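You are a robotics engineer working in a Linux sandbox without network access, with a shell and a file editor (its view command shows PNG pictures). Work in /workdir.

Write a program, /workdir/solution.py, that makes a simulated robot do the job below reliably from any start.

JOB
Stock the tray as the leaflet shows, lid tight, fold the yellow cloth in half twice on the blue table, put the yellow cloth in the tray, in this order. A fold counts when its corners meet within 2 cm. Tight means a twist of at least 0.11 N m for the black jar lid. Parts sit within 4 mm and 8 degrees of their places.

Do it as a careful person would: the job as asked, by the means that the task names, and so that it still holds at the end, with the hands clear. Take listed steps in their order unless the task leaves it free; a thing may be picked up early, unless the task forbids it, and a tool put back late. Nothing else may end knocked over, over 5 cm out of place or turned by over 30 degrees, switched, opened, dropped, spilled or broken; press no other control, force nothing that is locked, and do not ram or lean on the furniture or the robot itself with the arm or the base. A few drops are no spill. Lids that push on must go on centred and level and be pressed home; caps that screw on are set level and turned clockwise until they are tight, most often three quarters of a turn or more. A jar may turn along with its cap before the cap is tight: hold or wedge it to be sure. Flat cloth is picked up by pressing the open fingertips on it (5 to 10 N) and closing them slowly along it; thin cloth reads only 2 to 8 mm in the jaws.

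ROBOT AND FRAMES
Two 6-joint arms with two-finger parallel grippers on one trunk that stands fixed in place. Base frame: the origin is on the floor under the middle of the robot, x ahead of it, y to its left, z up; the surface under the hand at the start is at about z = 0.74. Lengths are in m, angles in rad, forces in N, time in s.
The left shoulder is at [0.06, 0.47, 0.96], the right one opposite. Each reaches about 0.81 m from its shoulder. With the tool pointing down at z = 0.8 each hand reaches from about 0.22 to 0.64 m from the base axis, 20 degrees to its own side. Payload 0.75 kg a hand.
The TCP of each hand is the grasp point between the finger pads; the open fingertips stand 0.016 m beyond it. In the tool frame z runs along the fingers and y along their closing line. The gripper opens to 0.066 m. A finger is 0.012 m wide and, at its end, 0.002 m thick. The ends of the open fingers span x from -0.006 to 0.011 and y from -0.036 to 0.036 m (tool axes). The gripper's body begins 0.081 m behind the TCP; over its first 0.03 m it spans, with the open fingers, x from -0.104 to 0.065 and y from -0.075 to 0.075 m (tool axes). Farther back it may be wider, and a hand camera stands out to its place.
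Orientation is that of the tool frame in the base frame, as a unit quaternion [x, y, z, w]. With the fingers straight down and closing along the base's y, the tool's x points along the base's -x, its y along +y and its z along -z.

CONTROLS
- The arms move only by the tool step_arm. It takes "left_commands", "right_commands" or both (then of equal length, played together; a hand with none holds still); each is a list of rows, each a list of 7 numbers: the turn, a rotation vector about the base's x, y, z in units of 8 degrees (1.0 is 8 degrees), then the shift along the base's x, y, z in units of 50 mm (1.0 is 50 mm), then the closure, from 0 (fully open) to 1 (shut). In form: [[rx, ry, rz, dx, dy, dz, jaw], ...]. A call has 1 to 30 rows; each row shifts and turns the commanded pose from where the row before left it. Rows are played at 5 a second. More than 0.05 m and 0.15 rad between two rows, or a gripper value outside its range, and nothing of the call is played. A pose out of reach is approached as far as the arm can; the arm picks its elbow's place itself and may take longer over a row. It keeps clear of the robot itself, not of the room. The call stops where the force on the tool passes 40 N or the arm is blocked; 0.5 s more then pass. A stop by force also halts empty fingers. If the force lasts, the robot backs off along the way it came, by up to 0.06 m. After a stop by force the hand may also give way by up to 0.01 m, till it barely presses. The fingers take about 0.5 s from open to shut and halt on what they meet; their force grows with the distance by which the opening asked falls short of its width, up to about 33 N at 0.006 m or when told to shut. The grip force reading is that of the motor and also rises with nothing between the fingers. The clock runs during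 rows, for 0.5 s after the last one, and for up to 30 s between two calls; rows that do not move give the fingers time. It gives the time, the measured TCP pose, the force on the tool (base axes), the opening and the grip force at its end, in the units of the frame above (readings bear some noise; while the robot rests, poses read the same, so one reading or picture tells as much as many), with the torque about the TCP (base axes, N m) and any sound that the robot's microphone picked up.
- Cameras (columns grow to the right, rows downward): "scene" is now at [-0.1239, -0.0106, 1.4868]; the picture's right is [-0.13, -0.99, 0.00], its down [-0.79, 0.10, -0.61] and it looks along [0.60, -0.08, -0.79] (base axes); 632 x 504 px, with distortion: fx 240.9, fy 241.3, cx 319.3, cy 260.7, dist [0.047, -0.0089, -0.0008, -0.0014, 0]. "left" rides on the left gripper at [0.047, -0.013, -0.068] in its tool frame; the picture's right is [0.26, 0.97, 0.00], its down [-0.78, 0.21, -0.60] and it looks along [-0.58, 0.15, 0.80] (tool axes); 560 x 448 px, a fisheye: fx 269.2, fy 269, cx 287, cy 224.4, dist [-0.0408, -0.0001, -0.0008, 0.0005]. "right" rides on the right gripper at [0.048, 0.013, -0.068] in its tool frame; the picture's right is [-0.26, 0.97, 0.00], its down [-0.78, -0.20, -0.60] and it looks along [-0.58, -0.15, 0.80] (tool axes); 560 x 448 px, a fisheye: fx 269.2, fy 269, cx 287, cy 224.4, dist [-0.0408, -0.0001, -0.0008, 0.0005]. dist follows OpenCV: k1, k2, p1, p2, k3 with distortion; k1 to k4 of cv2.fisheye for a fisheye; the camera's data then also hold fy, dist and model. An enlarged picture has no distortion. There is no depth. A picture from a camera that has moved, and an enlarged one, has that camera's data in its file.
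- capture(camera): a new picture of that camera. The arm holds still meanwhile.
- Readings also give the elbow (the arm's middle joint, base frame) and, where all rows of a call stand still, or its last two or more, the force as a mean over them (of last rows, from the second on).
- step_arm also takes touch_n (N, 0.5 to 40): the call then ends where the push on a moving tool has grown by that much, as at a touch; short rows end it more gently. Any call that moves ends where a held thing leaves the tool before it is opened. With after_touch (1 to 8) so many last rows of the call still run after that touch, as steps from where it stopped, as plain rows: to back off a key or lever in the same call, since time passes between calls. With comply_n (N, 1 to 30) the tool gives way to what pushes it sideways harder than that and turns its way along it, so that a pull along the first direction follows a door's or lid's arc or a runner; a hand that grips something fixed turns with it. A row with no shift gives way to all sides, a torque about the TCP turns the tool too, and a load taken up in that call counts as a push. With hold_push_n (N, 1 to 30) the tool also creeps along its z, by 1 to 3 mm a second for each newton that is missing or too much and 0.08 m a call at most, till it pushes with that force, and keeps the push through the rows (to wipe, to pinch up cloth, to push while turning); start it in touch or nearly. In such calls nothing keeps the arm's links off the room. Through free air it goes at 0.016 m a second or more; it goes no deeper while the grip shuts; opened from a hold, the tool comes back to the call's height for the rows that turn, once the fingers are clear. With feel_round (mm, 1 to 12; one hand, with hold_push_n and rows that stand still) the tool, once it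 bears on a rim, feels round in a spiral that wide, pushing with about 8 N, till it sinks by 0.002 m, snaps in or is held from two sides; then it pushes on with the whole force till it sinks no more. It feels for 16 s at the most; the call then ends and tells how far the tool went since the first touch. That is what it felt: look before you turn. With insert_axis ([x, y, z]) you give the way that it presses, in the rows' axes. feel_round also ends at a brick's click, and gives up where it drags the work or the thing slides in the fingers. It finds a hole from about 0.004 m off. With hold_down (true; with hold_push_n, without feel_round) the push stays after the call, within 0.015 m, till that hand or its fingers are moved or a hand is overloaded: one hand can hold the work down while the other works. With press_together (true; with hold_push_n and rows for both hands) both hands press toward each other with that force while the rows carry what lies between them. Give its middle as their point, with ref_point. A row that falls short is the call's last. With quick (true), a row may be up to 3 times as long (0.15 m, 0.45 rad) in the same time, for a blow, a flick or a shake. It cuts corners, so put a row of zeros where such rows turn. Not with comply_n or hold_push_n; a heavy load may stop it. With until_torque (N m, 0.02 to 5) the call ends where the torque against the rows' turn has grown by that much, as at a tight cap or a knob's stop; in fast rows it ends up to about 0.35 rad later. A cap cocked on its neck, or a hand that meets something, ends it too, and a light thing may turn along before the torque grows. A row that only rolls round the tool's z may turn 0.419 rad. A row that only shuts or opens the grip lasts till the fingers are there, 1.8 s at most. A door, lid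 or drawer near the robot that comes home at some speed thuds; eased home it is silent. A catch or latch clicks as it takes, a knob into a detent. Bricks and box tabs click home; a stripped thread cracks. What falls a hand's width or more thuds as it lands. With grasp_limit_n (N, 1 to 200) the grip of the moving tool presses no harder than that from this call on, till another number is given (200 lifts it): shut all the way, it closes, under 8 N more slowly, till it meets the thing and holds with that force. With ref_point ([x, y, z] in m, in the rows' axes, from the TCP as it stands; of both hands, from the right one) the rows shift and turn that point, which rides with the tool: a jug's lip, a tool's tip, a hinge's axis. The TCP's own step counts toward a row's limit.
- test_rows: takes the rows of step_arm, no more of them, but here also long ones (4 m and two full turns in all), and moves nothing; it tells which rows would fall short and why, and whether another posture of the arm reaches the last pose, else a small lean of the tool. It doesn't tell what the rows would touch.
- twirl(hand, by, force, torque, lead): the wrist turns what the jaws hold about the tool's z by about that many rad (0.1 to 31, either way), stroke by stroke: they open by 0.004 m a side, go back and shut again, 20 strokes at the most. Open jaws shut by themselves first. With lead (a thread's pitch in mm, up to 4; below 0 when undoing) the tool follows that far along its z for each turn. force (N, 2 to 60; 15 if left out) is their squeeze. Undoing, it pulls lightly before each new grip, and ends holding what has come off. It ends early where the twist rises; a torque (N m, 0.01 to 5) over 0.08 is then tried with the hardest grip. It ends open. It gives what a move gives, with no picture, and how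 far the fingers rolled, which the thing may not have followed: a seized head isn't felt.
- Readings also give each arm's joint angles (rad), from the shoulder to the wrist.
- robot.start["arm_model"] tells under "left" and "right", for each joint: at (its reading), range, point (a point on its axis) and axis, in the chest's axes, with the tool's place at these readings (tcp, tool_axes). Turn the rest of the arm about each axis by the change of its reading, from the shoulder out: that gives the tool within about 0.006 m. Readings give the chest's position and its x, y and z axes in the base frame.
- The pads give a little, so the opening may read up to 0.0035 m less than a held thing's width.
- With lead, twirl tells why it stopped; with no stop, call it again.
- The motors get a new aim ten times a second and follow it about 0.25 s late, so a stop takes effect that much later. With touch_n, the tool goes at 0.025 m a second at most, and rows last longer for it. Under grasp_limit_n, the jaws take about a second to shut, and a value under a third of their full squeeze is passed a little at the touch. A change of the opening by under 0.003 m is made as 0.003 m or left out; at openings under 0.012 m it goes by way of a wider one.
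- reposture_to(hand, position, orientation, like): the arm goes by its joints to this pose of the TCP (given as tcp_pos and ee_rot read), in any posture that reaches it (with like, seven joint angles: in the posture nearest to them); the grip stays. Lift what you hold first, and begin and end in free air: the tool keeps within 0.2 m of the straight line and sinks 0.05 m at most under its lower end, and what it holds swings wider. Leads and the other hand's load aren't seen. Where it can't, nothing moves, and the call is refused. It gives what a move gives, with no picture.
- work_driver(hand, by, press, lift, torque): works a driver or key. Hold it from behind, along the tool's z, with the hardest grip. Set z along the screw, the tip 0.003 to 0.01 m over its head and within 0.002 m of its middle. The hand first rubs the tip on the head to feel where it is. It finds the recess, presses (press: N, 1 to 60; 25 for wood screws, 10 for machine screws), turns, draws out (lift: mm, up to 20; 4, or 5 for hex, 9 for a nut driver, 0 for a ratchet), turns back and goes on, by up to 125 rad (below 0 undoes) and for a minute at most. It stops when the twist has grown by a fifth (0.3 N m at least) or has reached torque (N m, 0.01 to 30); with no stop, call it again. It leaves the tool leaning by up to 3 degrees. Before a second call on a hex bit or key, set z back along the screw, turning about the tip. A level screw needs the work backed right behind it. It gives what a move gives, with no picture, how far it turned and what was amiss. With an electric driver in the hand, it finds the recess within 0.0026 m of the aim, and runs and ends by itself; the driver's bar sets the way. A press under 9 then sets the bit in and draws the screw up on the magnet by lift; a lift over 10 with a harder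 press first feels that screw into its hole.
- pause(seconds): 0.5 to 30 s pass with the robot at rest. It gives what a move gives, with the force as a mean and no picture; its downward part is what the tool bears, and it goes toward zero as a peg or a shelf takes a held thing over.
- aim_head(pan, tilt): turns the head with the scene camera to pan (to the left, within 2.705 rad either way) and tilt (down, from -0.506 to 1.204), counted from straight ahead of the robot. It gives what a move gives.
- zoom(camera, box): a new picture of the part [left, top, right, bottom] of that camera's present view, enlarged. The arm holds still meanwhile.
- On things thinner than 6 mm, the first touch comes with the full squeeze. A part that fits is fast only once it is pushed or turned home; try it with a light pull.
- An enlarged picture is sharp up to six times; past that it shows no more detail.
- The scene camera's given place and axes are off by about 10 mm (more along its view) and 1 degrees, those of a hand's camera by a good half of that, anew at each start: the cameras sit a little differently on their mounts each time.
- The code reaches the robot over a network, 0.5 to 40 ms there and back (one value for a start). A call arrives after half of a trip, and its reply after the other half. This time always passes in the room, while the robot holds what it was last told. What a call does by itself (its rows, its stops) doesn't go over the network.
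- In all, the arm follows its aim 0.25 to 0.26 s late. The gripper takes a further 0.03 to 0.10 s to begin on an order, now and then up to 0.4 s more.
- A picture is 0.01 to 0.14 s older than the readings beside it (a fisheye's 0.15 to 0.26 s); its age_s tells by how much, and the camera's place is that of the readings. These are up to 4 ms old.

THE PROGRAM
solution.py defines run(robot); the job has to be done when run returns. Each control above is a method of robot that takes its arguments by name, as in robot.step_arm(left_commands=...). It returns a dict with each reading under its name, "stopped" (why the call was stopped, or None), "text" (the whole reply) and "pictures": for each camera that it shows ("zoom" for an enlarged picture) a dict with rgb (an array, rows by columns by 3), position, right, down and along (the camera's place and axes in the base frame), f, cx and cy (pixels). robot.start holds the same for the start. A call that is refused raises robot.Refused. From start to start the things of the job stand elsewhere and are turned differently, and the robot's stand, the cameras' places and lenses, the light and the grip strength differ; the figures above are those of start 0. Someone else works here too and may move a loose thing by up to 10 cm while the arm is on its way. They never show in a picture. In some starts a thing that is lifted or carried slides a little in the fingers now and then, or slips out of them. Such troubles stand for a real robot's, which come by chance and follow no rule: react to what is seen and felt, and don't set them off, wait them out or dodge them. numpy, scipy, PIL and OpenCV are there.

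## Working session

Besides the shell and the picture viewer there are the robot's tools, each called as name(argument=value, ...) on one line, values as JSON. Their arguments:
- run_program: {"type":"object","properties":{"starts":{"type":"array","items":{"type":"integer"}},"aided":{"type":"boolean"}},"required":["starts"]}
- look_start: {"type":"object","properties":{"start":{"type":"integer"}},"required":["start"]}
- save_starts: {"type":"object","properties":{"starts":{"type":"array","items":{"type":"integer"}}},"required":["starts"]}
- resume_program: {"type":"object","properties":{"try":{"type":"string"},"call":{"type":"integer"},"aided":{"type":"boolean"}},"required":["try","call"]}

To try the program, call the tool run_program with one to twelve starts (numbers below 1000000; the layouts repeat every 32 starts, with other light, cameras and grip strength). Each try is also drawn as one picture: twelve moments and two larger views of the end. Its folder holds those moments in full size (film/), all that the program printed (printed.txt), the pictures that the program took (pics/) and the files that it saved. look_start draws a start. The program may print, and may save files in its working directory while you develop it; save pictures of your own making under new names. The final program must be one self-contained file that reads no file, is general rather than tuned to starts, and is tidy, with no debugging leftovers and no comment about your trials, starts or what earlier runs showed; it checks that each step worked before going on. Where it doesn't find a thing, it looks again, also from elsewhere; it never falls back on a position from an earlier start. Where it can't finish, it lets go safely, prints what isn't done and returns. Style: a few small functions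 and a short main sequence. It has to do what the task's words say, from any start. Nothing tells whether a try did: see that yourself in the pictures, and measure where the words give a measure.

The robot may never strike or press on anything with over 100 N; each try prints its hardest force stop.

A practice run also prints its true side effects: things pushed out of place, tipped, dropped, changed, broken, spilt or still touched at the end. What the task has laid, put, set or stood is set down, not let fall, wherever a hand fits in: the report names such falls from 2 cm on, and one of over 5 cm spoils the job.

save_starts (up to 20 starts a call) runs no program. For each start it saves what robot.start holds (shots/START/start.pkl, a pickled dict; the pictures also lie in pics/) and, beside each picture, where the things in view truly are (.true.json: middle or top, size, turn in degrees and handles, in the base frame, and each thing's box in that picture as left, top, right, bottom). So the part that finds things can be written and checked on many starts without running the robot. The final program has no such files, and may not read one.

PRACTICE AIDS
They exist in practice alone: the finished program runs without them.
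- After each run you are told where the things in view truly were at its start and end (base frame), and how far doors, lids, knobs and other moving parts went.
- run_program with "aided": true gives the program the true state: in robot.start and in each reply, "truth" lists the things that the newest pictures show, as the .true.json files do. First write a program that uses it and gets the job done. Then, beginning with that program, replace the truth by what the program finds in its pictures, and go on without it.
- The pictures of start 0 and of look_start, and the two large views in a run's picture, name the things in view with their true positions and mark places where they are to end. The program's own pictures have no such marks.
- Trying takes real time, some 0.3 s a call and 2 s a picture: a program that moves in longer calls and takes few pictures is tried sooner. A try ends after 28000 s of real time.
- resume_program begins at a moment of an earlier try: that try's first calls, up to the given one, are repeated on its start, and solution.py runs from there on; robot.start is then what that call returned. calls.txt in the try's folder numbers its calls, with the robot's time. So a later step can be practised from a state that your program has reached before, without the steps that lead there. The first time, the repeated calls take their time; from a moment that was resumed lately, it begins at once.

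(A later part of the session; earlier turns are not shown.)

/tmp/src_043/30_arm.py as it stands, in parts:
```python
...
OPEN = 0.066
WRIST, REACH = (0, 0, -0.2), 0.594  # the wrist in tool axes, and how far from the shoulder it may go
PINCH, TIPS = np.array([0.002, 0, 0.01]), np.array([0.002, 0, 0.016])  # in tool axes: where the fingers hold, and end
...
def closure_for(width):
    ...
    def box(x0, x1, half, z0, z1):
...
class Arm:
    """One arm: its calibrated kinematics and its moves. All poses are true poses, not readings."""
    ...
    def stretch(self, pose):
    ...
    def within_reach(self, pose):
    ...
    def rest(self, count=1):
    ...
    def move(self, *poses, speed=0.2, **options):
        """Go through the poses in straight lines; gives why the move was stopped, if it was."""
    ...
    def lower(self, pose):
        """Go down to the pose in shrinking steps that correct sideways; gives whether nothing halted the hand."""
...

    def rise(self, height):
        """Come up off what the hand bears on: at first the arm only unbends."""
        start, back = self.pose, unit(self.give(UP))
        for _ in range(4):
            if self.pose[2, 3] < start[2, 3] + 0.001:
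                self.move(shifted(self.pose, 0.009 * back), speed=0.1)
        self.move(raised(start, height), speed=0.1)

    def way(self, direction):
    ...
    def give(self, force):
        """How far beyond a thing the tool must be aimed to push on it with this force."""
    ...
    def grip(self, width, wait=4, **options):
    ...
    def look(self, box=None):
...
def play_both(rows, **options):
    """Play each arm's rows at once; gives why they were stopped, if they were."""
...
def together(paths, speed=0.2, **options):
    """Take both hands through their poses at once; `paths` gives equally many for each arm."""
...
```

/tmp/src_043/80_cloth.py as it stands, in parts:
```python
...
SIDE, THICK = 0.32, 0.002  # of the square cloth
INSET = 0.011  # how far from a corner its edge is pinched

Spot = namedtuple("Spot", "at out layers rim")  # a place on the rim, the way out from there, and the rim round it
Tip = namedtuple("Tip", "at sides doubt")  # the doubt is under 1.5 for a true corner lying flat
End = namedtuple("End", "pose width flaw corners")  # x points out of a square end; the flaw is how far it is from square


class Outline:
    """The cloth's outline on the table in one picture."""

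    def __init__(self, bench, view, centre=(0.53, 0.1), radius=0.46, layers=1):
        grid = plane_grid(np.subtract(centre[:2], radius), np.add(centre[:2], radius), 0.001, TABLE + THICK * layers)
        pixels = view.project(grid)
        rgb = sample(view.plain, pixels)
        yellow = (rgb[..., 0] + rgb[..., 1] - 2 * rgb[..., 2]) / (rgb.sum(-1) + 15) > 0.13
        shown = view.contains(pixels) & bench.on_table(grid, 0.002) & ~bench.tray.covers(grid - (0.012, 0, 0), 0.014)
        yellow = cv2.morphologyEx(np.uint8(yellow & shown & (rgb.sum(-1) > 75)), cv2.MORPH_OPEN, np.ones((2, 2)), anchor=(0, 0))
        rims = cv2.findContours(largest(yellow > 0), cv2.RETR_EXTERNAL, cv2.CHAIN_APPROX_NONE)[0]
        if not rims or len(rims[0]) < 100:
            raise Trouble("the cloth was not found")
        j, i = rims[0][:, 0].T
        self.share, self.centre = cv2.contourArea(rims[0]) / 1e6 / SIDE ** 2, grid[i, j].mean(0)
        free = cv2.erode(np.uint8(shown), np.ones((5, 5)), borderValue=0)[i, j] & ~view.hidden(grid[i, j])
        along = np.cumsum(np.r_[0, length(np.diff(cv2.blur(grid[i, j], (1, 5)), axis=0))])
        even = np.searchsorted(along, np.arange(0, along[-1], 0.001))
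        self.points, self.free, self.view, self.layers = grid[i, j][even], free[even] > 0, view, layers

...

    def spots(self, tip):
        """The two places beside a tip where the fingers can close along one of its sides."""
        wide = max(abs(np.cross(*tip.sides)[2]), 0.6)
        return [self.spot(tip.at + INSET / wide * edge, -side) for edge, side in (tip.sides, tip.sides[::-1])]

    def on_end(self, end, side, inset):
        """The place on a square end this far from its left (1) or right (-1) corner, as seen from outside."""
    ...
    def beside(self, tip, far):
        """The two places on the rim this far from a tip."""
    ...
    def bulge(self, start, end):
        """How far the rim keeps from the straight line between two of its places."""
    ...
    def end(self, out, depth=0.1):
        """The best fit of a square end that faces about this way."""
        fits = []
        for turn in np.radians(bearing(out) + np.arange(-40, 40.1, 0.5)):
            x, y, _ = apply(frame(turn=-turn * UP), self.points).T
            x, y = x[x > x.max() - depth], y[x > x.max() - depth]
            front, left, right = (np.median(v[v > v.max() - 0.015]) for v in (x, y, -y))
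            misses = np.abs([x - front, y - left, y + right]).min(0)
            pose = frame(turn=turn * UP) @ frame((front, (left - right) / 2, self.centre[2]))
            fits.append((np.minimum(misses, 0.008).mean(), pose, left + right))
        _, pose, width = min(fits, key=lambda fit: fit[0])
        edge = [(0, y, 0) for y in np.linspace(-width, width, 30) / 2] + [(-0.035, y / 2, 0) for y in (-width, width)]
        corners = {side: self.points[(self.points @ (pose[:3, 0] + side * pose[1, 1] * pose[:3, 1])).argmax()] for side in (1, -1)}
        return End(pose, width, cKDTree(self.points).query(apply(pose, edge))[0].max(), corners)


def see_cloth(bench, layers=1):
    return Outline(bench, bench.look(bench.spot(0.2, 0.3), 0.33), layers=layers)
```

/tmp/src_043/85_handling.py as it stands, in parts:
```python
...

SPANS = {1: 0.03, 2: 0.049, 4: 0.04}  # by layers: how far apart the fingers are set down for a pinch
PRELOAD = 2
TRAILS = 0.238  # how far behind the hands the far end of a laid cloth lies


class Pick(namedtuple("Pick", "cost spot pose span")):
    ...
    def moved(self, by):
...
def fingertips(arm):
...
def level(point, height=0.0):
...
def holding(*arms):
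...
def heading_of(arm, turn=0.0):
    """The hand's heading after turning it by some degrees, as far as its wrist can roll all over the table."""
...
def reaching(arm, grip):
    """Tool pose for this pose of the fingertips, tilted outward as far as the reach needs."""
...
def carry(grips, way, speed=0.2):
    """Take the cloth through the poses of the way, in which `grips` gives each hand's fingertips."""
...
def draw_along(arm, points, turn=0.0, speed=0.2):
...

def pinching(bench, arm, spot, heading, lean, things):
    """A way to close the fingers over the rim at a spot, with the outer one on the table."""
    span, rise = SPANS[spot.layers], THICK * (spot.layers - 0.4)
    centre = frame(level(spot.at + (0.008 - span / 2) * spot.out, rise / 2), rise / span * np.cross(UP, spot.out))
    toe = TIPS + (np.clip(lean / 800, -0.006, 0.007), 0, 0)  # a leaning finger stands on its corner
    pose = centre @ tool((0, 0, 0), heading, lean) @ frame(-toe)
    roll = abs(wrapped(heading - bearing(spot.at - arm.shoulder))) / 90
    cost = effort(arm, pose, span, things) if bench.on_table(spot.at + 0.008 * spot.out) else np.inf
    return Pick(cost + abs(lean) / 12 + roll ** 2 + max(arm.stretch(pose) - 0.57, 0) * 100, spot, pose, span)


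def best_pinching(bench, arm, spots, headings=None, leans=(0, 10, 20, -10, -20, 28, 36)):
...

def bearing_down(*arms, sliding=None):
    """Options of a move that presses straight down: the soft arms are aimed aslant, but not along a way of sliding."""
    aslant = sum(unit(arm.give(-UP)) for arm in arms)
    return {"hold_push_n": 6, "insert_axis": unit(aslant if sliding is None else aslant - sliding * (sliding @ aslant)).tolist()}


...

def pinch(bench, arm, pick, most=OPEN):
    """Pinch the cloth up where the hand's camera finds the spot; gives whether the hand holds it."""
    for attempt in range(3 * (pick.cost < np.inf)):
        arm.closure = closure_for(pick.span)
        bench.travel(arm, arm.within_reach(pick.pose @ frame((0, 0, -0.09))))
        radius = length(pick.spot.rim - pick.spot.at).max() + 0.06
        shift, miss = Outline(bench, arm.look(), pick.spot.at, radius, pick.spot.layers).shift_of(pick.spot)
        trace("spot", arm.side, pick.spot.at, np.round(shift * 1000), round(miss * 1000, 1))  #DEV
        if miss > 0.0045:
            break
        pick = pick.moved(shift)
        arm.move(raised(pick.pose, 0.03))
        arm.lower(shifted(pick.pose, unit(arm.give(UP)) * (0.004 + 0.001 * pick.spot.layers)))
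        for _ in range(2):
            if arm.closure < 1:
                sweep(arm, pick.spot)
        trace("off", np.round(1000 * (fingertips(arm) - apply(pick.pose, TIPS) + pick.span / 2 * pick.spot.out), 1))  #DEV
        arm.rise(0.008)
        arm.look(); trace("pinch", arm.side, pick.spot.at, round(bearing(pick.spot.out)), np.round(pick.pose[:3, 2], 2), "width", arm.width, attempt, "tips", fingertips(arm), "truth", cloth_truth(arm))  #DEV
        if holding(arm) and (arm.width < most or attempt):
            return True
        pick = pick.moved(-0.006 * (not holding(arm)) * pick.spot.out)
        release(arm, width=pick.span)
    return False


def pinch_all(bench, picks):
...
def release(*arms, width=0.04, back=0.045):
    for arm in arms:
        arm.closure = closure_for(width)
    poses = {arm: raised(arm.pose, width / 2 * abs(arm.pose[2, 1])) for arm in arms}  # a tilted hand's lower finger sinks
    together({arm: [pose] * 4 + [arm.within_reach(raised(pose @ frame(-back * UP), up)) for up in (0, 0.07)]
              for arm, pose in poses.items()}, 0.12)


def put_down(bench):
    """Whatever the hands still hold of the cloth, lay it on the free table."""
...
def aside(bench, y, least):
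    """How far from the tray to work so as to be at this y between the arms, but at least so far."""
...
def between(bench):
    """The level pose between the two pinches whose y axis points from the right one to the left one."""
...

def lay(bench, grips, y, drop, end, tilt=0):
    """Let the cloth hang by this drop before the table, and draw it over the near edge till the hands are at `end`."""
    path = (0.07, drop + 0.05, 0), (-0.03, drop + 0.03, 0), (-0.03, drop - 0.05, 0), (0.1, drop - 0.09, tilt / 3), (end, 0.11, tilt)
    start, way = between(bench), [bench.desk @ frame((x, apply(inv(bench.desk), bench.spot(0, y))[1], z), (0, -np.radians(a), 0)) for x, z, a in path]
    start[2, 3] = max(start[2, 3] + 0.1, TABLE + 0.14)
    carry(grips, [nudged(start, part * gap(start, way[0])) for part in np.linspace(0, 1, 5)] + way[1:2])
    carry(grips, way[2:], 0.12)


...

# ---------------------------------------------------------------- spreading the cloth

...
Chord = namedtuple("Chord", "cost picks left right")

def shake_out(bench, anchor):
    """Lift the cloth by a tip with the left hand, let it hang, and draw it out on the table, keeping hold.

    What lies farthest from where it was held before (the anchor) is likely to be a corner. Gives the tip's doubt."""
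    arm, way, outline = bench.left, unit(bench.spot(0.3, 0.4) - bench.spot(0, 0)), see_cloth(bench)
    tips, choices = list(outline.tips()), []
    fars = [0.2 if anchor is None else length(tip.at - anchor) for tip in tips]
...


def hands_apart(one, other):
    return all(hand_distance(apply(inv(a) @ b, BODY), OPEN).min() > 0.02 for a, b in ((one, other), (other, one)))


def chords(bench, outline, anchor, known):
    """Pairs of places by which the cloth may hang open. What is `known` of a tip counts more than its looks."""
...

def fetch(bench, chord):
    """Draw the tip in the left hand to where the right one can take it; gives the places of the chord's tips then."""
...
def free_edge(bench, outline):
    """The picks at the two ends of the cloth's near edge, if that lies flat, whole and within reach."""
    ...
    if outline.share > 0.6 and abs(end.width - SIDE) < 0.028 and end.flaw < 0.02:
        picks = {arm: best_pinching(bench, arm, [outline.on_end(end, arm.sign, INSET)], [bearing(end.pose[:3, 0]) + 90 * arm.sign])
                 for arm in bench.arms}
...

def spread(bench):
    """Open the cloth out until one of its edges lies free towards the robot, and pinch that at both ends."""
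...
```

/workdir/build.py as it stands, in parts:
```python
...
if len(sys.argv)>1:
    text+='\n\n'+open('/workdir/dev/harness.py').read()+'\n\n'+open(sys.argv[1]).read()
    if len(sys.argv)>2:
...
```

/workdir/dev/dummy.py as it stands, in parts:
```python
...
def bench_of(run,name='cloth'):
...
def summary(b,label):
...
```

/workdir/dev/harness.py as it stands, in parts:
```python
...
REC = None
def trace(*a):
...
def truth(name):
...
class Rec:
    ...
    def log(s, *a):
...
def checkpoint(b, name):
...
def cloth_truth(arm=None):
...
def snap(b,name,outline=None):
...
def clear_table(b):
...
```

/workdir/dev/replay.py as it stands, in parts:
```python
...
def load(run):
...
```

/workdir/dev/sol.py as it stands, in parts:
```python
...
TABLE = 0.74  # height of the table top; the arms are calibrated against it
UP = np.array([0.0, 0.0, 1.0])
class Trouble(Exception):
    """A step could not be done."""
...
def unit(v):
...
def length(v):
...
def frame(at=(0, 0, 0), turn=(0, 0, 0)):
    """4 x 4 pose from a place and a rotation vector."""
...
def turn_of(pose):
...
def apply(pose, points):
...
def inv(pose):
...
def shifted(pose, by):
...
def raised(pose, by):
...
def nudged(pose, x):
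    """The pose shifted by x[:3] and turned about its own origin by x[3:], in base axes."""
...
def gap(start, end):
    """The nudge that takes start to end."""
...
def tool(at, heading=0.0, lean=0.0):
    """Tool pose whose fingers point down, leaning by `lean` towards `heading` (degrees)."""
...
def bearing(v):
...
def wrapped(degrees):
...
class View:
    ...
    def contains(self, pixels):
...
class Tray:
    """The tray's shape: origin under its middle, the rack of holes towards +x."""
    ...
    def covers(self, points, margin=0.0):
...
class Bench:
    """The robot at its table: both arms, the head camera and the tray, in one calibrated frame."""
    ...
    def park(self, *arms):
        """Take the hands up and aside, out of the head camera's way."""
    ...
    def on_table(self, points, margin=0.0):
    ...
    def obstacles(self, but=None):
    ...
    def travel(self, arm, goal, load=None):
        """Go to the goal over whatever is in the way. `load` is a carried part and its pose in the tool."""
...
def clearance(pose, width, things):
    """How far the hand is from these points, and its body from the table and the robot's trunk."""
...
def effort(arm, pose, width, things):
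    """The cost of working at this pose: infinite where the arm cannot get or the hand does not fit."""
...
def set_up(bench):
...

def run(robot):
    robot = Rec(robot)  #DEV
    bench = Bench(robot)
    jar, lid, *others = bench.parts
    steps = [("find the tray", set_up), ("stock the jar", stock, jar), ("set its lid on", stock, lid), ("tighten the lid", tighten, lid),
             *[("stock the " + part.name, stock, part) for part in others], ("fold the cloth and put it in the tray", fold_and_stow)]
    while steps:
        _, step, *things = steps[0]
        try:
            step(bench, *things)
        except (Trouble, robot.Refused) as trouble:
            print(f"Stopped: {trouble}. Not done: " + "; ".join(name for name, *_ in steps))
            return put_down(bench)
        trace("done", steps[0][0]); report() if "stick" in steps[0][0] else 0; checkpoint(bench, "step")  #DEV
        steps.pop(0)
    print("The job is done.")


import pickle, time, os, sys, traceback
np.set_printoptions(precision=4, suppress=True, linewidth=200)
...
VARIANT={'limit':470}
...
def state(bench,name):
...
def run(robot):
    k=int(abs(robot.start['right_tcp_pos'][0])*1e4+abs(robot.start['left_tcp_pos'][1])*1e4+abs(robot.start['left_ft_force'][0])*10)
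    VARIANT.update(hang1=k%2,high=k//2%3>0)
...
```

View /tmp/m.png

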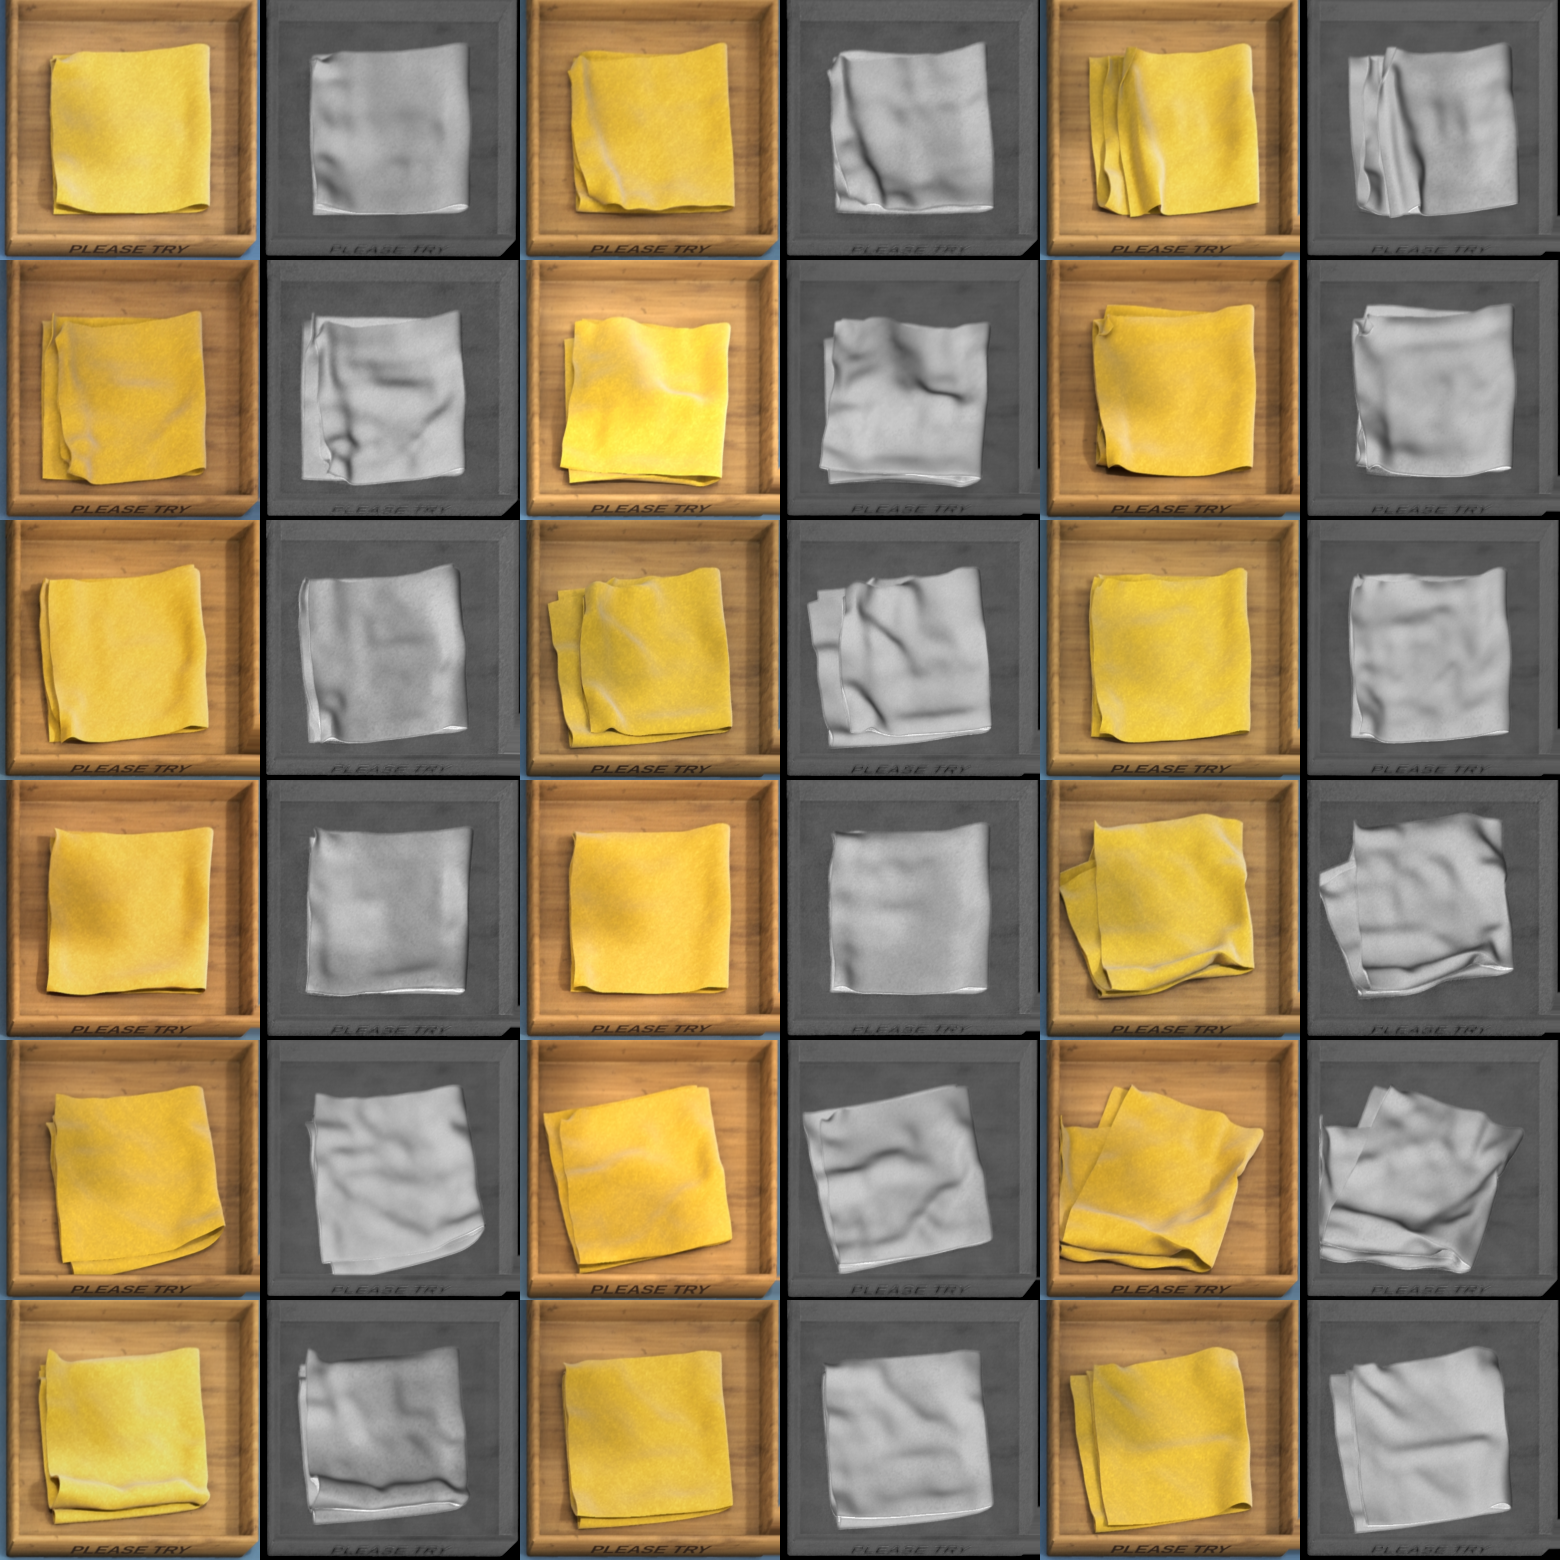

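```bash
cd /workdir; cp -r src /tmp/src_044; python3 - <<'E'
import re
p='src/80_cloth.py'; s=open(p).read()
s=s.replace('''INSET = 0.011  # how far from a corner its edge is pinched
''','''INSET = 0.028  # how far from a corner its edge is pinched: a pinch leaves a pleat, which must spare the corner
''')
s=s.replace('''End = namedtuple("End", "pose width flaw corners")  # x points out of a square end; the flaw is how far it is from square
''','''End = namedtuple("End", "pose width flaw")  # x points out of a square end; the flaw is how far it is from square
# corners from the far left one on, anticlockwise; the sides that end in them; how far the cloth keeps from each corner
Quad = namedtuple("Quad", "pose corners sides flaws")
''')
s=s.replace('''    """The cloth's outline on the table in one picture."""

    def __init__(self, bench, view, centre=(0.53, 0.1), radius=0.46, layers=1):
''','''    """The cloth's outline in one picture, on the table or else in the tray."""

    def __init__(self, bench, view, centre=(0.53, 0.1), radius=0.46, layers=1, in_tray=False):
''')
s=s.replace('''0.001, TABLE + THICK * layers)
        pixels''','''0.001,
                          TABLE + THICK * layers + Tray.FLOOR * in_tray)
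        pixels''')
s=s.replace('''        yellow = (rgb[..., 0] + rgb[..., 1] - 2 * rgb[..., 2]) / (rgb.sum(-1) + 15) > 0.13
        shown = view.contains(pixels) & bench.on_table(grid, 0.002) & ~bench.tray.covers(grid - (0.012, 0, 0), 0.014)
''','''        yellow = rgb @ ((-1.2, 2.4, -1.2) if in_tray else (1, 1, -2)) / (rgb.sum(-1) + 15) > 0.13
        zone = bench.tray.covers(grid - (0.012, 0, 0), 0.014)
        shown = view.contains(pixels) & (zone if in_tray else bench.on_table(grid, 0.002) & ~zone)
''')
s=s.replace('''    def spots(self, tip):''','''    def spots(self, tip, inset=INSET):''').replace("tip.at + INSET / wide * edge","tip.at + inset / wide * edge")
s=s.replace('''        corners = {side: self.points[(self.points @ (pose[:3, 0] + side * pose[1, 1] * pose[:3, 1])).argmax()] for side in (1, -1)}
        return End(pose, width, cKDTree(self.points).query(apply(pose, edge))[0].max(), corners)
''','''        return End(pose, width, cKDTree(self.points).query(apply(pose, edge))[0].max())

    def quad(self):
        """The four straight sides that fit the outline best."""
        middle, _, angle = cv2.minAreaRect(np.float32(self.points[:, :2]))
        lines = []
        for turn in np.radians(wrapped(4 * angle) / 4 + np.arange(0, 360, 90)):
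            out, along, _ = np.abs(local := apply(inv(frame((*middle, 0), turn * UP)), self.points)).T
            side = self.points[(local[:, 0] > 0) & (along < 0.81 * along.max()), :2]
            dx, dy, x, y = cv2.fitLine(np.float32(side * 1000), cv2.DIST_WELSCH, 0, 0.01, 0.001).ravel()
            lines.append((dy, -dx, (dx * y - dy * x) / 1000))
        meets = np.cross(lines, np.roll(lines, -1, 0)).astype(float)
        corners = meets / meets[:, 2:] * (1, 1, self.centre[2])
        pose = frame(corners.mean(0), np.radians(bearing([1, -1, -1, 1] @ corners)) * UP)
        return Quad(pose, corners, length(corners - np.roll(corners, 1, 0)), cKDTree(self.points).query(corners)[0])
''').replace("out, along, _ = np.abs(local := apply(inv(frame((*middle, 0), turn * UP)), self.points)).T\n            side = self.points[(local[:, 0] > 0) & (along < 0.81 * along.max()), :2]","out, along, _ = apply(inv(frame((*middle, 0), turn * UP)), self.points).T\n            side = self.points[(out > 0) & (abs(along) < 0.81 * along.max()), :2]")
s=s[:s.index("def see_cloth")]+'''def see_cloth(bench):
    return Outline(bench, bench.look(bench.spot(0.2, 0.3), 0.33))


def see_closely(bench, centre, layers, in_tray=False):
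    """The outline of the flat or folded cloth that lies round this centre."""
    bench.park()
    outline = Outline(bench, bench.look(centre, 0.21 if layers < 4 else 0.14), centre, 0.3, layers, in_tray)
    quad = outline.quad(); trace("quad", layers, np.round(quad.sides * 1000), np.round(quad.flaws * 1000), quad.pose[:3, 3], round(bearing(quad.pose[:3, 0]), 1)); state(bench, "seen%d" % (layers + in_tray))  #DEV
    return outline


'''
open(p,'w').write(s)

p='src/30_arm.py'; s=open(p).read()
s=s.replace('''    def rise(self, height):''','''    def rise(self, height, **options):''').replace('''        self.move(raised(start, height), speed=0.1)
''','''        self.move(raised(start, height), speed=0.1, **options)
''')
open(p,'w').write(s)

p='src/85_handling.py'; s=open(p).read()
s=s.replace('''SPANS = {1: 0.03, 2: 0.049, 4: 0.04}  # by layers: how far apart the fingers are set down for a pinch
PRELOAD = 2
TRAILS = 0.238  # how far behind the hands the far end of a laid cloth lies
''','''SPANS = {1: 0.03, 4: 0.04}  # by layers: how far apart the fingers are set down for a pinch at the rim
PRELOAD = 2
SQUEEZE = 4
''')
s=s.replace('''def pinch(bench, arm, pick, most=OPEN):''','''def pinch(bench, arm, pick):''').replace("for attempt in range(3 * (pick.cost < np.inf)):","for _ in range(3 * (pick.cost < np.inf)):")
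s=s.replace('''        arm.rise(0.008)
        arm.look(); trace("pinch", arm.side, pick.spot.at, round(bearing(pick.spot.out)), np.round(pick.pose[:3, 2], 2), "width", arm.width, attempt, "tips", fingertips(arm), "truth", cloth_truth(arm))  #DEV
        if holding(arm) and (arm.width < most or attempt):
            return True
        pick = pick.moved(-0.006 * (not holding(arm)) * pick.spot.out)
''','''        arm.rise(0.008, grasp_limit_n=SQUEEZE if pick.spot.layers == 1 else 200)
        arm.look(); trace("pinch", arm.side, pick.spot.at, round(bearing(pick.spot.out)), np.round(pick.pose[:3, 2], 2), "width", arm.width, 0, "tips", fingertips(arm), "truth", cloth_truth(arm), arm.reply[arm.side + "_grip_force"])  #DEV
        if holding(arm):
            return True
        pick = pick.moved(-0.006 * pick.spot.out)
''')
s=s.replace('''              for arm, pose in poses.items()}, 0.12)


def put_down''','''              for arm, pose in poses.items()}, 0.12, grasp_limit_n=200)


def put_down''')
a=s.index("def lay(bench, grips"); b=s.index("# ---------------------------------------------------------------- spreading")
s=s[:a]+'''def over_edge(bench, y, *path):
    """Level poses at these distances behind the table's near edge and heights over it, y to the left of the tray."""
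    return [frame(bench.spot(x, y, z), turn_of(bench.desk)) for x, z in path]


def lay_out(bench, margin, drop):
    """Let the cloth hang from both hands by this drop before the table, draw it over the near edge and lower it."""
    yaw, span = bearing(bench.desk[:3, 0]), min(length(fingertips(bench.left) - fingertips(bench.right)), 0.34)
    turn, apart = wrapped(yaw - bearing(between(bench)[:3, 0])), np.clip((0.26 - span) * 5, 0, 0.5)
    trace("apart", round(span, 3), round(turn))  #DEV
    grips = {arm: frame((0, arm.sign * span / 2, 0), (-arm.sign * apart, 0, 0)) @ tool((0, 0, 0), heading_of(arm, turn) - yaw)
             for arm in bench.arms}
    start, way = between(bench), over_edge(bench, margin + span / 2, (0.07, drop + 0.05), (-0.03, drop + 0.03),
                                           (-0.03, drop - 0.05), (0.1, drop - 0.09), (drop - 0.025, 0.11))
    start[2, 3] = max(start[2, 3] + 0.1, TABLE + 0.14)
    carry(grips, [nudged(start, part * gap(start, way[0])) for part in np.linspace(0, 1, 5)] + way[1:2])
    carry(grips, way[2:], 0.12)
    things, paths = bench.obstacles(), {}
    for arm in bench.arms:
        poses = [reaching(arm, tool(level(fingertips(arm) + (0.12 - z) * 0.7 * bench.desk[:3, 0], z), heading_of(arm)))
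                 for z in np.arange(0.02, 0.1, 0.01)]
        paths[arm] = [next((pose for pose in poses if clearance(pose, 0.05, things) > 0.008), arm.pose)]
    together(paths, 0.12)


def bear_on(bench, poses, width, push):
    """Press on the cloth with the fingertips, so far apart, from these tool poses."""
    for arm, pose in poses.items():
        arm.closure = closure_for(width)
        bench.travel(arm, arm.within_reach(raised(pose, 0.05)))
        arm.move(arm.within_reach(raised(pose, 0.03)))
        arm.lower(raised(pose, 0.002))
    play_both({arm: arm.rest(5) for arm in poses}, **bearing_down(*poses, push=push))
    for arm in poses:
        arm.drive[1] = 1
        trace("bear", arm.side, np.round(gap(poses[arm], arm.pose) * ([1e3] * 3 + [57] * 3), 1), arm.force)  #DEV


def lift(*arms):
    """Come up off the cloth: at first the arms only unbend."""
    poses = {arm: arm.pose for arm in arms}
    play_both({arm: arm.rows([shifted(arm.pose, 0.012 * unit(arm.give(UP)))], [2]) for arm in arms})
    together({arm: [arm.within_reach(raised(pose, 0.05))] for arm, pose in poses.items()}, 0.1)


def ridging(bench, arm, at, heading, leans, span):
    """The least of these leans with which a hand can stand on a place of the cloth, and its pose there."""
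    things = bench.obstacles()
    for lean in leans:
        pose = nudged(tool(at, heading, lean), (0, 0, 0, 0, 0.008, 0)) @ frame(-toe(lean))
        if effort(arm, pose, span, things) < np.inf and arm.stretch(pose) < REACH - 0.012:
            return lean, pose
    raise Trouble("the cloth lies out of reach")


def gather(bench, poses, span):
    """Close the pressing fingers on the ridge that rises between them, and lift it."""
    bear_on(bench, poses, span, 8)
    state(bench, "down", True)  #DEV
    arms = list(poses)
    for again in (False, True):
        for arm in arms:
            arm.closure = 1.0
        rows = [[0.0] * 6 + [closure_for(width)] for width in [*np.arange(span, 0, -0.0036), 0, 0, 0]]
        for _ in range(3):  # the call may end early, where the ridge shifts in the fingers
            left = [row for row in rows if row[6] >= closure_for(min(arm.width for arm in arms))]
            stopped = play_both({arm: left for arm in arms}, **bearing_down(*arms, push=8))
            trace("closed", [(a.side, a.width) for a in arms], (stopped or "")[:60])  #DEV
            if not stopped:
                break
        arms = [arm for arm in arms if arm.width > 0.0058 and len(poses) > 1]
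        if again or not arms:
            break
        play_both({arm: rows[::-1][3:] for arm in arms}, **bearing_down(*arms, push=8))  # two ridges rose: smooth them out
    lift(*poses)
    state(bench, "risen", True)  #DEV
    if not holding(*poses):
        raise Trouble("the cloth could not be picked up")


'''+s[b:]
s=s.replace('''def bearing_down(*arms, sliding=None):''','''def bearing_down(*arms, sliding=None, push=6):''').replace('''{"hold_push_n": 6, "insert_axis": unit(aslant''','''{"hold_push_n": push, "insert_axis": unit(aslant''')
s=s.replace('''def pinching(bench, arm, spot, heading, lean, things):''','''def toe(lean):
    """A leaning finger stands on its corner."""
    return TIPS + (np.clip(lean / 800, -0.006, 0.007), 0, 0)


def pinching(bench, arm, spot, heading, lean, things):''').replace('''    toe = TIPS + (np.clip(lean / 800, -0.006, 0.007), 0, 0)  # a leaning finger stands on its corner
''','').replace("@ frame(-toe)\n","@ frame(-toe(lean))\n")
a=s.index("def shake_out("); b=s.index("def hands_apart")
s=s[:a]+'''def trail(bench, over, out):
    """Lift the cloth over a place with the left hand, let it hang, and draw it out on the table; `out` is where the fingers close."""
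    arm, way = bench.left, unit(bench.spot(0.3, 0.4) - bench.spot(0, 0))
    start = bench.spot(0.03, aside(bench, -0.135, 0.02))
    draw_along(arm, [level(fingertips(arm), 0.05), level(over, 0.25)])
    path = [(0.12, 0.48), (0, 0.48), (0.03, 0.44), (0.13, 0.39), (0.29, 0.23), (0.445, 0.04), (0.465, 0.02)]
    draw_along(arm, [level(start + far * way, z) for far, z in path], wrapped(2 * (bearing(way) - bearing(out))) / 2, 0.17)


def shake_out(bench, outline, last):
    """Trail the cloth out by a tip, and give that tip's doubt. What lies farthest from the last hold is likely a corner."""
    tips, choices = list(outline.tips()), []
    fars = [0.2 if last is None else length(tip.at - last.at) for tip in tips]
    for tip, far in zip(tips, fars):
        pick = best_pinching(bench, bench.left, outline.spots(tip, VARIANT["shake"]))
        doubt = min(tip.doubt, 1) if far > max(0.25, max(fars) - 0.02) else tip.doubt + 1
        choices.append((pick.cost / 4 + doubt + 5 * (far < 0.12), doubt, pick))
    for _, doubt, pick in sorted(choices, key=lambda c: c[0])[:4]:
        if pinch(bench, bench.left, pick):
            trail(bench, (pick.spot.at + outline.centre) / 2, pick.spot.out)
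            return doubt
    raise Trouble("the cloth could not be picked up")


def unfold(bench, in_tray):
    """Open the folded cloth by lifting its top layer; one that is in the tray comes back onto the table."""
    centre = apply(bench.tray.pose, (*Tray.WELL, 0)) if in_tray else see_cloth(bench).centre
    quad = see_closely(bench, centre, 4, in_tray).quad()
    arm, at = (bench.right, quad.pose[:3, 3]) if in_tray else (bench.left, quad.corners[1] + (0.045, -0.045, 0))
    gather(bench, {arm: ridging(bench, arm, at, 90 * arm.sign, (0, -10, -20, -30), 0.022)[1]}, 0.022)
    if in_tray:
        put_down(bench)
    else:
        trail(bench, quad.pose[:3, 3], np.eye(3)[0])


'''+s[b:]
a=s.index("def chords("); b=s.index("def fetch(")
s=s[:a]+'''def chords(bench, outline, last, known):
    """Pairs of places by which the cloth may hang open. What is `known` of a tip counts more than its looks."""
    left, right = bench.arms
    tips = [tip._replace(doubt=min([tip.doubt, 3] + [k.doubt for k in known + [last] if k and length(k.at - tip.at) < 0.06]))
            for tip in outline.tips()]
    lefts = [({left: best_pinching(bench, left, outline.spots(tip, VARIANT["chord"]))}, tip) for tip in tips] + [({}, last)] * holding(left)
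    for fetching, tip in lefts[:len(tips)]:
        pick = best_pinching(bench, right, outline.spots(tip, VARIANT["chord"]))
        for picks, other in lefts:
            far, doubts, effort_left = length(other.at - tip.at), tip.doubt + min(other.doubt, 3), sum(p.cost / 4 + 1.5 * holding(left) for p in picks.values())
            if far > 0.35 and last and length(other.at - last.at) < 0.06 and outline.share < 0.7:  # opposite corners would fold it in two
                side = best_pinching(bench, right, outline.beside(tip, 0.09))
                yield Chord(effort_left + side.cost / 4 + doubts + 2, {**picks, right: side}, other, tip._replace(doubt=3))
            if 0.18 < far < 0.35:
                cost = effort_left + np.clip(3 * (1 - outline.share), 0.3, 1.5) * doubts
                cost += abs(far - 0.305) / 0.04 + outline.bulge(tip.at, other.at) / 0.01 + 4 * (far < 0.28 and outline.share > 0.6)
                if not known:
                    yield Chord(cost + fetching[left].cost / 4 + 8, fetching, other, tip)
                if cost + pick.cost < np.inf and (other.at - tip.at) @ bench.desk[:3, 1] > -0.05:
                    if hands_apart(pick.pose, picks[left].pose if picks else left.pose):
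                        yield Chord(cost + pick.cost / 4, {**picks, right: pick}, other, tip)


'''+s[b:]
s=s.replace("outline.on_end(end, arm.sign, INSET)]","outline.on_end(end, arm.sign, VARIANT['edge'])]")
a=s.index("def spread(")
s=s[:a]+'''def lies_flat(bench, outline, flaw):
    """Whether the cloth lies open and square to the table, with no corner turned in, where both hands reach its middle."""
    quad = outline.quad()
    x, y, _ = quad.pose[:3, 3] - bench.spot(0.18, aside(bench, 0.06, 0.2))
    trace("flat", np.round(quad.sides * 1000), np.round(quad.flaws * 1000), round(x, 3), round(y, 3), round(bearing(quad.pose[:3, 0])))  #DEV
    return (np.abs(quad.sides - SIDE + 0.003).max() < 0.009 and quad.flaws.max() < flaw and abs(x) < 0.03 and abs(y) < 0.05
            and abs(bearing(quad.pose[:3, 0]) - bearing(bench.desk[:3, 0])) < 10)


def spread(bench):
    """Open the cloth out until it lies flat before the robot; gives its middle."""
    left, doubt, lays, known, last = bench.left, 3, 0, [], None
    for _ in range(40):
        if holding(left):
            last = Tip(level(fingertips(left)), None, doubt)
            if not VARIANT["keep"]:
                release(left)
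        bench.park(*[arm for arm in bench.arms if not holding(arm)])
        outline = see_cloth(bench)
        snap(bench, "spread", outline)  #DEV
        edge = free_edge(bench, outline) if lays < 8 else None
        if edge and holding(left):
            release(left)
            continue
        if edge and lies_flat(bench, outline, 0.014 + 0.002 * lays):
            return outline.centre
        good = [chord for chord in chords(bench, outline, last, known) if chord.cost < 16] if not edge and lays < 6 else []
        chord, known = min(good, key=lambda chord: chord.cost, default=None), []
        trace("chord", *((round(chord.cost, 1), {a.side: p.spot.at.round(2)[:2] for a, p in chord.picks.items()}, round(chord.left.doubt, 1), round(chord.right.doubt, 1)) if chord else ()))  #DEV
        picks = chord.picks if chord else edge
        if holding(left) and (not picks or left in picks):
            release(left)
            if not picks:
                bench.park()
                outline = see_cloth(bench)
        if not picks:
            doubt, lays = shake_out(bench, outline, last), 0
        elif not pinch_all(bench, picks):
            release(*picks)
            lays += 1.5
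        elif bench.right not in picks:
            known, lays = fetch(bench, chord), lays + 0.5
        else:
            margin, drop = (0.085, 0.29) if edge or chord.right.doubt < 2 or outline.share > 0.7 else (0.1, 0.26)
            lay_out(bench, aside(bench, -0.08, margin), drop)
            release(*bench.arms[not edge:])
            doubt, lays = 0.5 + (0 if edge else chord.left.doubt), lays + 1
        last = None
    raise Trouble("the cloth could not be spread out")


# ---------------------------------------------------------------- folding the cloth

def fold(bench, outline):
    """Lift the cloth along its middle so that its halves hang together, and draw it over the near edge onto the table."""
    quad, first, span = outline.quad(), outline.layers == 1, 0.036
    half, yaw = (quad.sides[0] + quad.sides[2]) / 4, bearing(quad.pose[:3, 0])
    stands = {arm: ridging(bench, arm, apply(quad.pose, (0, arm.sign * (half - inset), 0)), yaw + 90 * arm.sign,
                           (-8, -18, -26, -34)[not first:], span) for arm, inset in zip(bench.arms, (0.022, 0.017))}
    gather(bench, {arm: pose for arm, (_, pose) in stands.items()}, span)
    apart = (fingertips(bench.left) - fingertips(bench.right)) @ quad.pose[:3, 1]
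    grips = {arm: tool((0, arm.sign * apart / 2, 0), 90 * arm.sign, lean) for arm, (lean, _) in stands.items()}
    y = aside(bench, 0.06, 0.2) if first else aside(bench, 0.0, 0.125)
    carry(grips, [raised(quad.pose, 0.17), *over_edge(bench, y, (0.07, 0.2), (-0.03, 0.19))], 0.15)
    carry(grips, over_edge(bench, y, (-0.03, 0.075), (0.04, 0.06), (0.15, 0.055), (0.172, 0.04), (0.185, 0.018 + 0.003 * outline.layers)), 0.11)
    release(*grips, width=0.035, back=0.03)
    return see_closely(bench, bench.spot(0.11, y), 2 * outline.layers)


def turn_strip(bench, outline):
    """Draw the strip round under two fingertips, till its right end faces the robot."""
    start = outline.quad().pose
    goal = frame(bench.spot(0.185, aside(bench, 0.07, 0.125), start[2, 3] - TABLE), turn_of(bench.desk) - np.pi / 2 * UP)
    grips = {arm: tool((0.035 * arm.sign, 0.12 * arm.sign, 0), 130 - 40 * arm.sign) for arm in bench.arms}
    bear_on(bench, {arm: reaching(arm, start @ grip) for arm, grip in grips.items()}, 0, 6)
    way = [nudged(start, gap(start, goal) * np.repeat([min(1.4 * part, 1), part], 3)) for part in np.linspace(0, 1, 7)[1:]]
    spots = {arm: shifted(grip, apply(inv(start), fingertips(arm)) - grip[:3, 3]) for arm, grip in grips.items()}
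    together({arm: [reaching(arm, pose @ grip) for pose in way] for arm, grip in spots.items()}, 0.11,
             **bearing_down(*grips, sliding=np.eye(3)[0]))
    lift(*grips)
    return see_closely(bench, goal[:3, 3], 2)


def stow(bench, outline):
    """Draw the folded cloth by its last crease round and over the tray's wall, so that its layers stay flat."""
    arm, (left, _, _, right) = bench.right, outline.quad().corners
    spot = outline.spot((left + right) / 2, unit(np.cross(left - right, UP)))
    if not pinch(bench, arm, best_pinching(bench, arm, [spot], [bearing(spot.out) + 90], (12, 20, 28, 36, 44))):
        raise Trouble("the folded cloth could not be picked up")
    state(bench, "stow1")  #DEV
    well, height = bench.tray.pose @ frame((*Tray.WELL, 0)), 0.055
    (x, y, _), yaw = apply(inv(well), spot.at - SIDE / 4 * spot.out), np.radians(wrapped(bearing(spot.out) - bearing(well[:3, 0])))
    way = [frame((x + 0.075 * np.sin(a), y - 0.05 + 0.05 * np.cos(a), 0.04), (yaw * (1 - a / 1.57) - a) * UP) for a in np.linspace(0, 1.57, 6)]
    way = way[:3] + [raised(pose, 0.015) for pose in way[3:]] + [frame((0, y, z), -1.57 * UP) for y, z in ((0.03, height), (-0.005, 0.02))]
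    for part in (way[:2], way[2:]):
        carry({arm: tool((SIDE / 4 - 0.032, 0, 0), 90, 12)}, [well @ pose for pose in part], 0.08)
    release(arm, width=0.05)
    return see_closely(bench, well[:3, 3], 4, in_tray=True)


'''
open(p,'w').write(s)
s=open('dev/harness.py').read()
s+='''def state(bench,name,look=False):
    if not REC or not truth('yellow cloth'): return
    if look: bench.look(sum(fingertips(a) for a in bench.arms if a.pose[2,3]<0.9)/sum(a.pose[2,3]<0.9 for a in bench.arms),0.21)
    trace('state',name,np.round(truth('yellow cloth')['own_corners'],4).tolist(),[(a.side,fingertips(a).round(4).tolist(),a.width,round(57.3*a.pose[2,1],2)) for a in bench.arms])
'''
open('dev/harness.py','w').write(s)
import pickle,glob
starts=[194,196,200,202,27,28,29,30,118,87,133,82]; keys={}
V={'A':dict(keep=0,shake=0.011,chord=0.028,edge=0.028,squeeze=4),'B':dict(keep=0,shake=0.011,chord=0.028,edge=0.028,squeeze=200),
   'C':dict(keep=1,shake=0.028,chord=0.028,edge=0.028,squeeze=4),'E':dict(keep=1,shake=0.028,chord=0.028,edge=0.028,squeeze=200),'D':dict(keep=1,shake=0.011,chord=0.011,edge=0.017,squeeze=4)}
for k,(st,v) in enumerate(zip(starts,'DDAADBCEABCE')):
    r=pickle.load(open(sorted(glob.glob(f'runs/*_start{st}/log.pkl'))[-1],'rb'))[3]; keys[tuple(r['left_tcp_pos'])+tuple(r['right_tcp_pos'])]=dict(V[v],name=v,stow=k%3==0)
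open('exp/h2.py','w').write('VARIANTS=%r\nVARIANT=dict(limit=800,**%r)\n'%(keys,V['A'])+'''
def run(robot):
    global SQUEEZE
    VARIANT.update(VARIANTS[min(VARIANTS,key=lambda k:length(np.r_[robot.start['left_tcp_pos'],robot.start['right_tcp_pos']]-k))]); SQUEEZE=VARIANT['squeeze']
    robot=Rec(robot); b=Bench(robot); set_up(b); clear_table(b); b.park(); checkpoint(b,'cloth'); trace('variant',VARIANT)
    for attempt in range(6):
        try:
            flat=see_closely(b,spread(b),1); checkpoint(b,'edge')
            strip=turn_strip(b,fold(b,flat)); checkpoint(b,'turned')
            packet=fold(b,strip); checkpoint(b,'fold2')
            late=robot.last['time']>640; stowed=late or VARIANT['stow'] or attempt
            if stowed: stow(b,packet)
            if robot.last['time']>640: return
            unfold(b,bool(stowed))
        except Trouble as e:
            print(e); trace('trouble',e); snap(b,'trouble'); put_down(b)
            if robot.last['time']>760: return
        except robot.Refused as e: print(e); trace('refused',e); return
''')
E
python3 build.py exp/h2.py && cat > dev/smoke_h.py <<'E'
from dummy import *
def fake_pinch(bench,arm,pick,most=1):
    if pick.cost==np.inf: print('   NO PICK',arm.side); return False
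    bench.travel(arm,arm.within_reach(pick.pose@frame((0,0,-0.09)))); arm.move(pick.pose); arm.grip(0); arm.rise(0.008); return True
sol.pinch=fake_pinch; sol.snap=sol.state=sol.draw=lambda *a:None; sol.Arm.look=lambda *a:None; sol.cloth_truth=lambda *a:None
old=sol.ridging
def ridging(*a): r=old(*a); print('      lean',a[1].side,r[0]); return r
sol.ridging=ridging
for run in ('039_start67','039_start69','039_start87','039_start82','040_start118'):
    b=bench_of(run); b.heap=b.heap[:0]; print(run,b.desk[:3,3],b.spot(0,0))
    def see(bench,c,layers,in_tray=False):
        bench.park(); return box(c,*((SIDE,SIDE) if layers==1 else (0.16,0.16) if layers==4 else (0.16,SIDE) if c[0]<b.desk[0,3]+0.15 else (SIDE,0.16)),layers)
    sol.see_closely=see; sol.see_cloth=lambda b:o
    pinch_all(b,sol.free_edge(b,box(b.spot(0.2,0.22),SIDE,SIDE,1))); sol.lay_out(b,aside(b,-0.08,0.085),0.29); c=between(b)[:3,3]-(0.145,0,0); release(*b.arms); summary(b,'flat')
    o=see(b,c,1); print('   flat',lies_flat(b,o,0.014),c-b.spot(0.18,aside(b,0.06,0.2)))
    o=sol.fold(b,o); summary(b,'fold1')
    o=sol.turn_strip(b,o); summary(b,'turn')
    o=sol.fold(b,o); summary(b,'fold2')
    sol.unfold(b,False); release(b.left); b.park(); summary(b,'unfold')
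    sol.stow(b,o); summary(b,'stow')
    sol.unfold(b,True); summary(b,'take')
E
python3 dev/smoke_h.py
```

```text
039_start67 [0.25 0.   0.74] [ 0.25   -0.1483  0.74  ]
   flat left rows 75 ik True stretch 0.579 limits 0.18 q4 0.61 clear 0.030 at [0.293 0.207 0.753]
   flat right rows 76 ik True stretch 0.585 limits 0.10 q4 0.79 clear 0.032 at [ 0.295 -0.063  0.75 ]
   flat True [0.0185 0.0154 0.022 ]
      lean left -8
      lean right -8
   fold1 left rows 119 ik True stretch 0.579 limits 0.20 q4 0.66 clear 0.046 at [0.22  0.201 0.823]
   fold1 right rows 130 ik True stretch 0.588 limits 0.08 q4 0.79 clear 0.043 at [ 0.22  -0.081  0.821]
   turn left rows 79 ik True stretch 0.580 limits 0.13 q4 0.79 clear 0.050 at [0.558 0.08  0.783]
   turn right rows 86 ik True stretch 0.581 limits 0.15 q4 0.95 clear 0.020 at [ 0.312 -0.041  0.765]
      lean left -18
      lean right -18
   fold2 left rows 109 ik True stretch 0.538 limits 0.38 q4 0.60 clear 0.037 at [0.219 0.065 0.838]
   fold2 right rows 108 ik True stretch 0.584 limits 0.14 q4 0.59 clear 0.031 at [0.433 0.004 0.763]
      lean left 0
   unfold left rows 119 ik True stretch 0.586 limits 0.12 q4 0.82 clear 0.063 at [0.323 0.036 0.769]
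   unfold right rows 2 ik True stretch 0.387 limits 0.56 q4 1.50 clear 0.250 at [ 0.293 -0.454  1.042]
   stow left rows 2 ik True stretch 0.387 limits 0.55 q4 1.52 clear 0.254 at [0.294 0.452 1.042]
   stow right rows 105 ik True stretch 0.590 limits 0.04 q4 0.41 clear -0.000 at [ 0.402 -0.333  0.756]Traceback (most recent call last):
  File "/workdir/dev/smoke_h.py", line 21, in <module>
    sol.unfold(b,True); summary(b,'take')
    ~~~~~~~~~~^^^^^^^^
  File "/workdir/dev/sol.py", line 1650, in unfold
    gather(bench, {arm: ridging(bench, arm, at, 90 * arm.sign, (0, -10, -20, -30), 0.022)[1]}, 0.022)
                        ~~~~~~~^^^^^^^^^^^^^^^^^^^^^^^^^^^^^^^^^^^^^^^^^^^^^^^^^^^^^^^^^^
  File "/workdir/dev/smoke_h.py", line 7, in ridging
    def ridging(*a): r=old(*a); print('      lean',a[1].side,r[0]); return r
                       ~~~^^^^
  File "/workdir/dev/sol.py", line 1587, in ridging
    raise Trouble("the cloth lies out of reach")
sol.Trouble: the cloth lies out of reach
```

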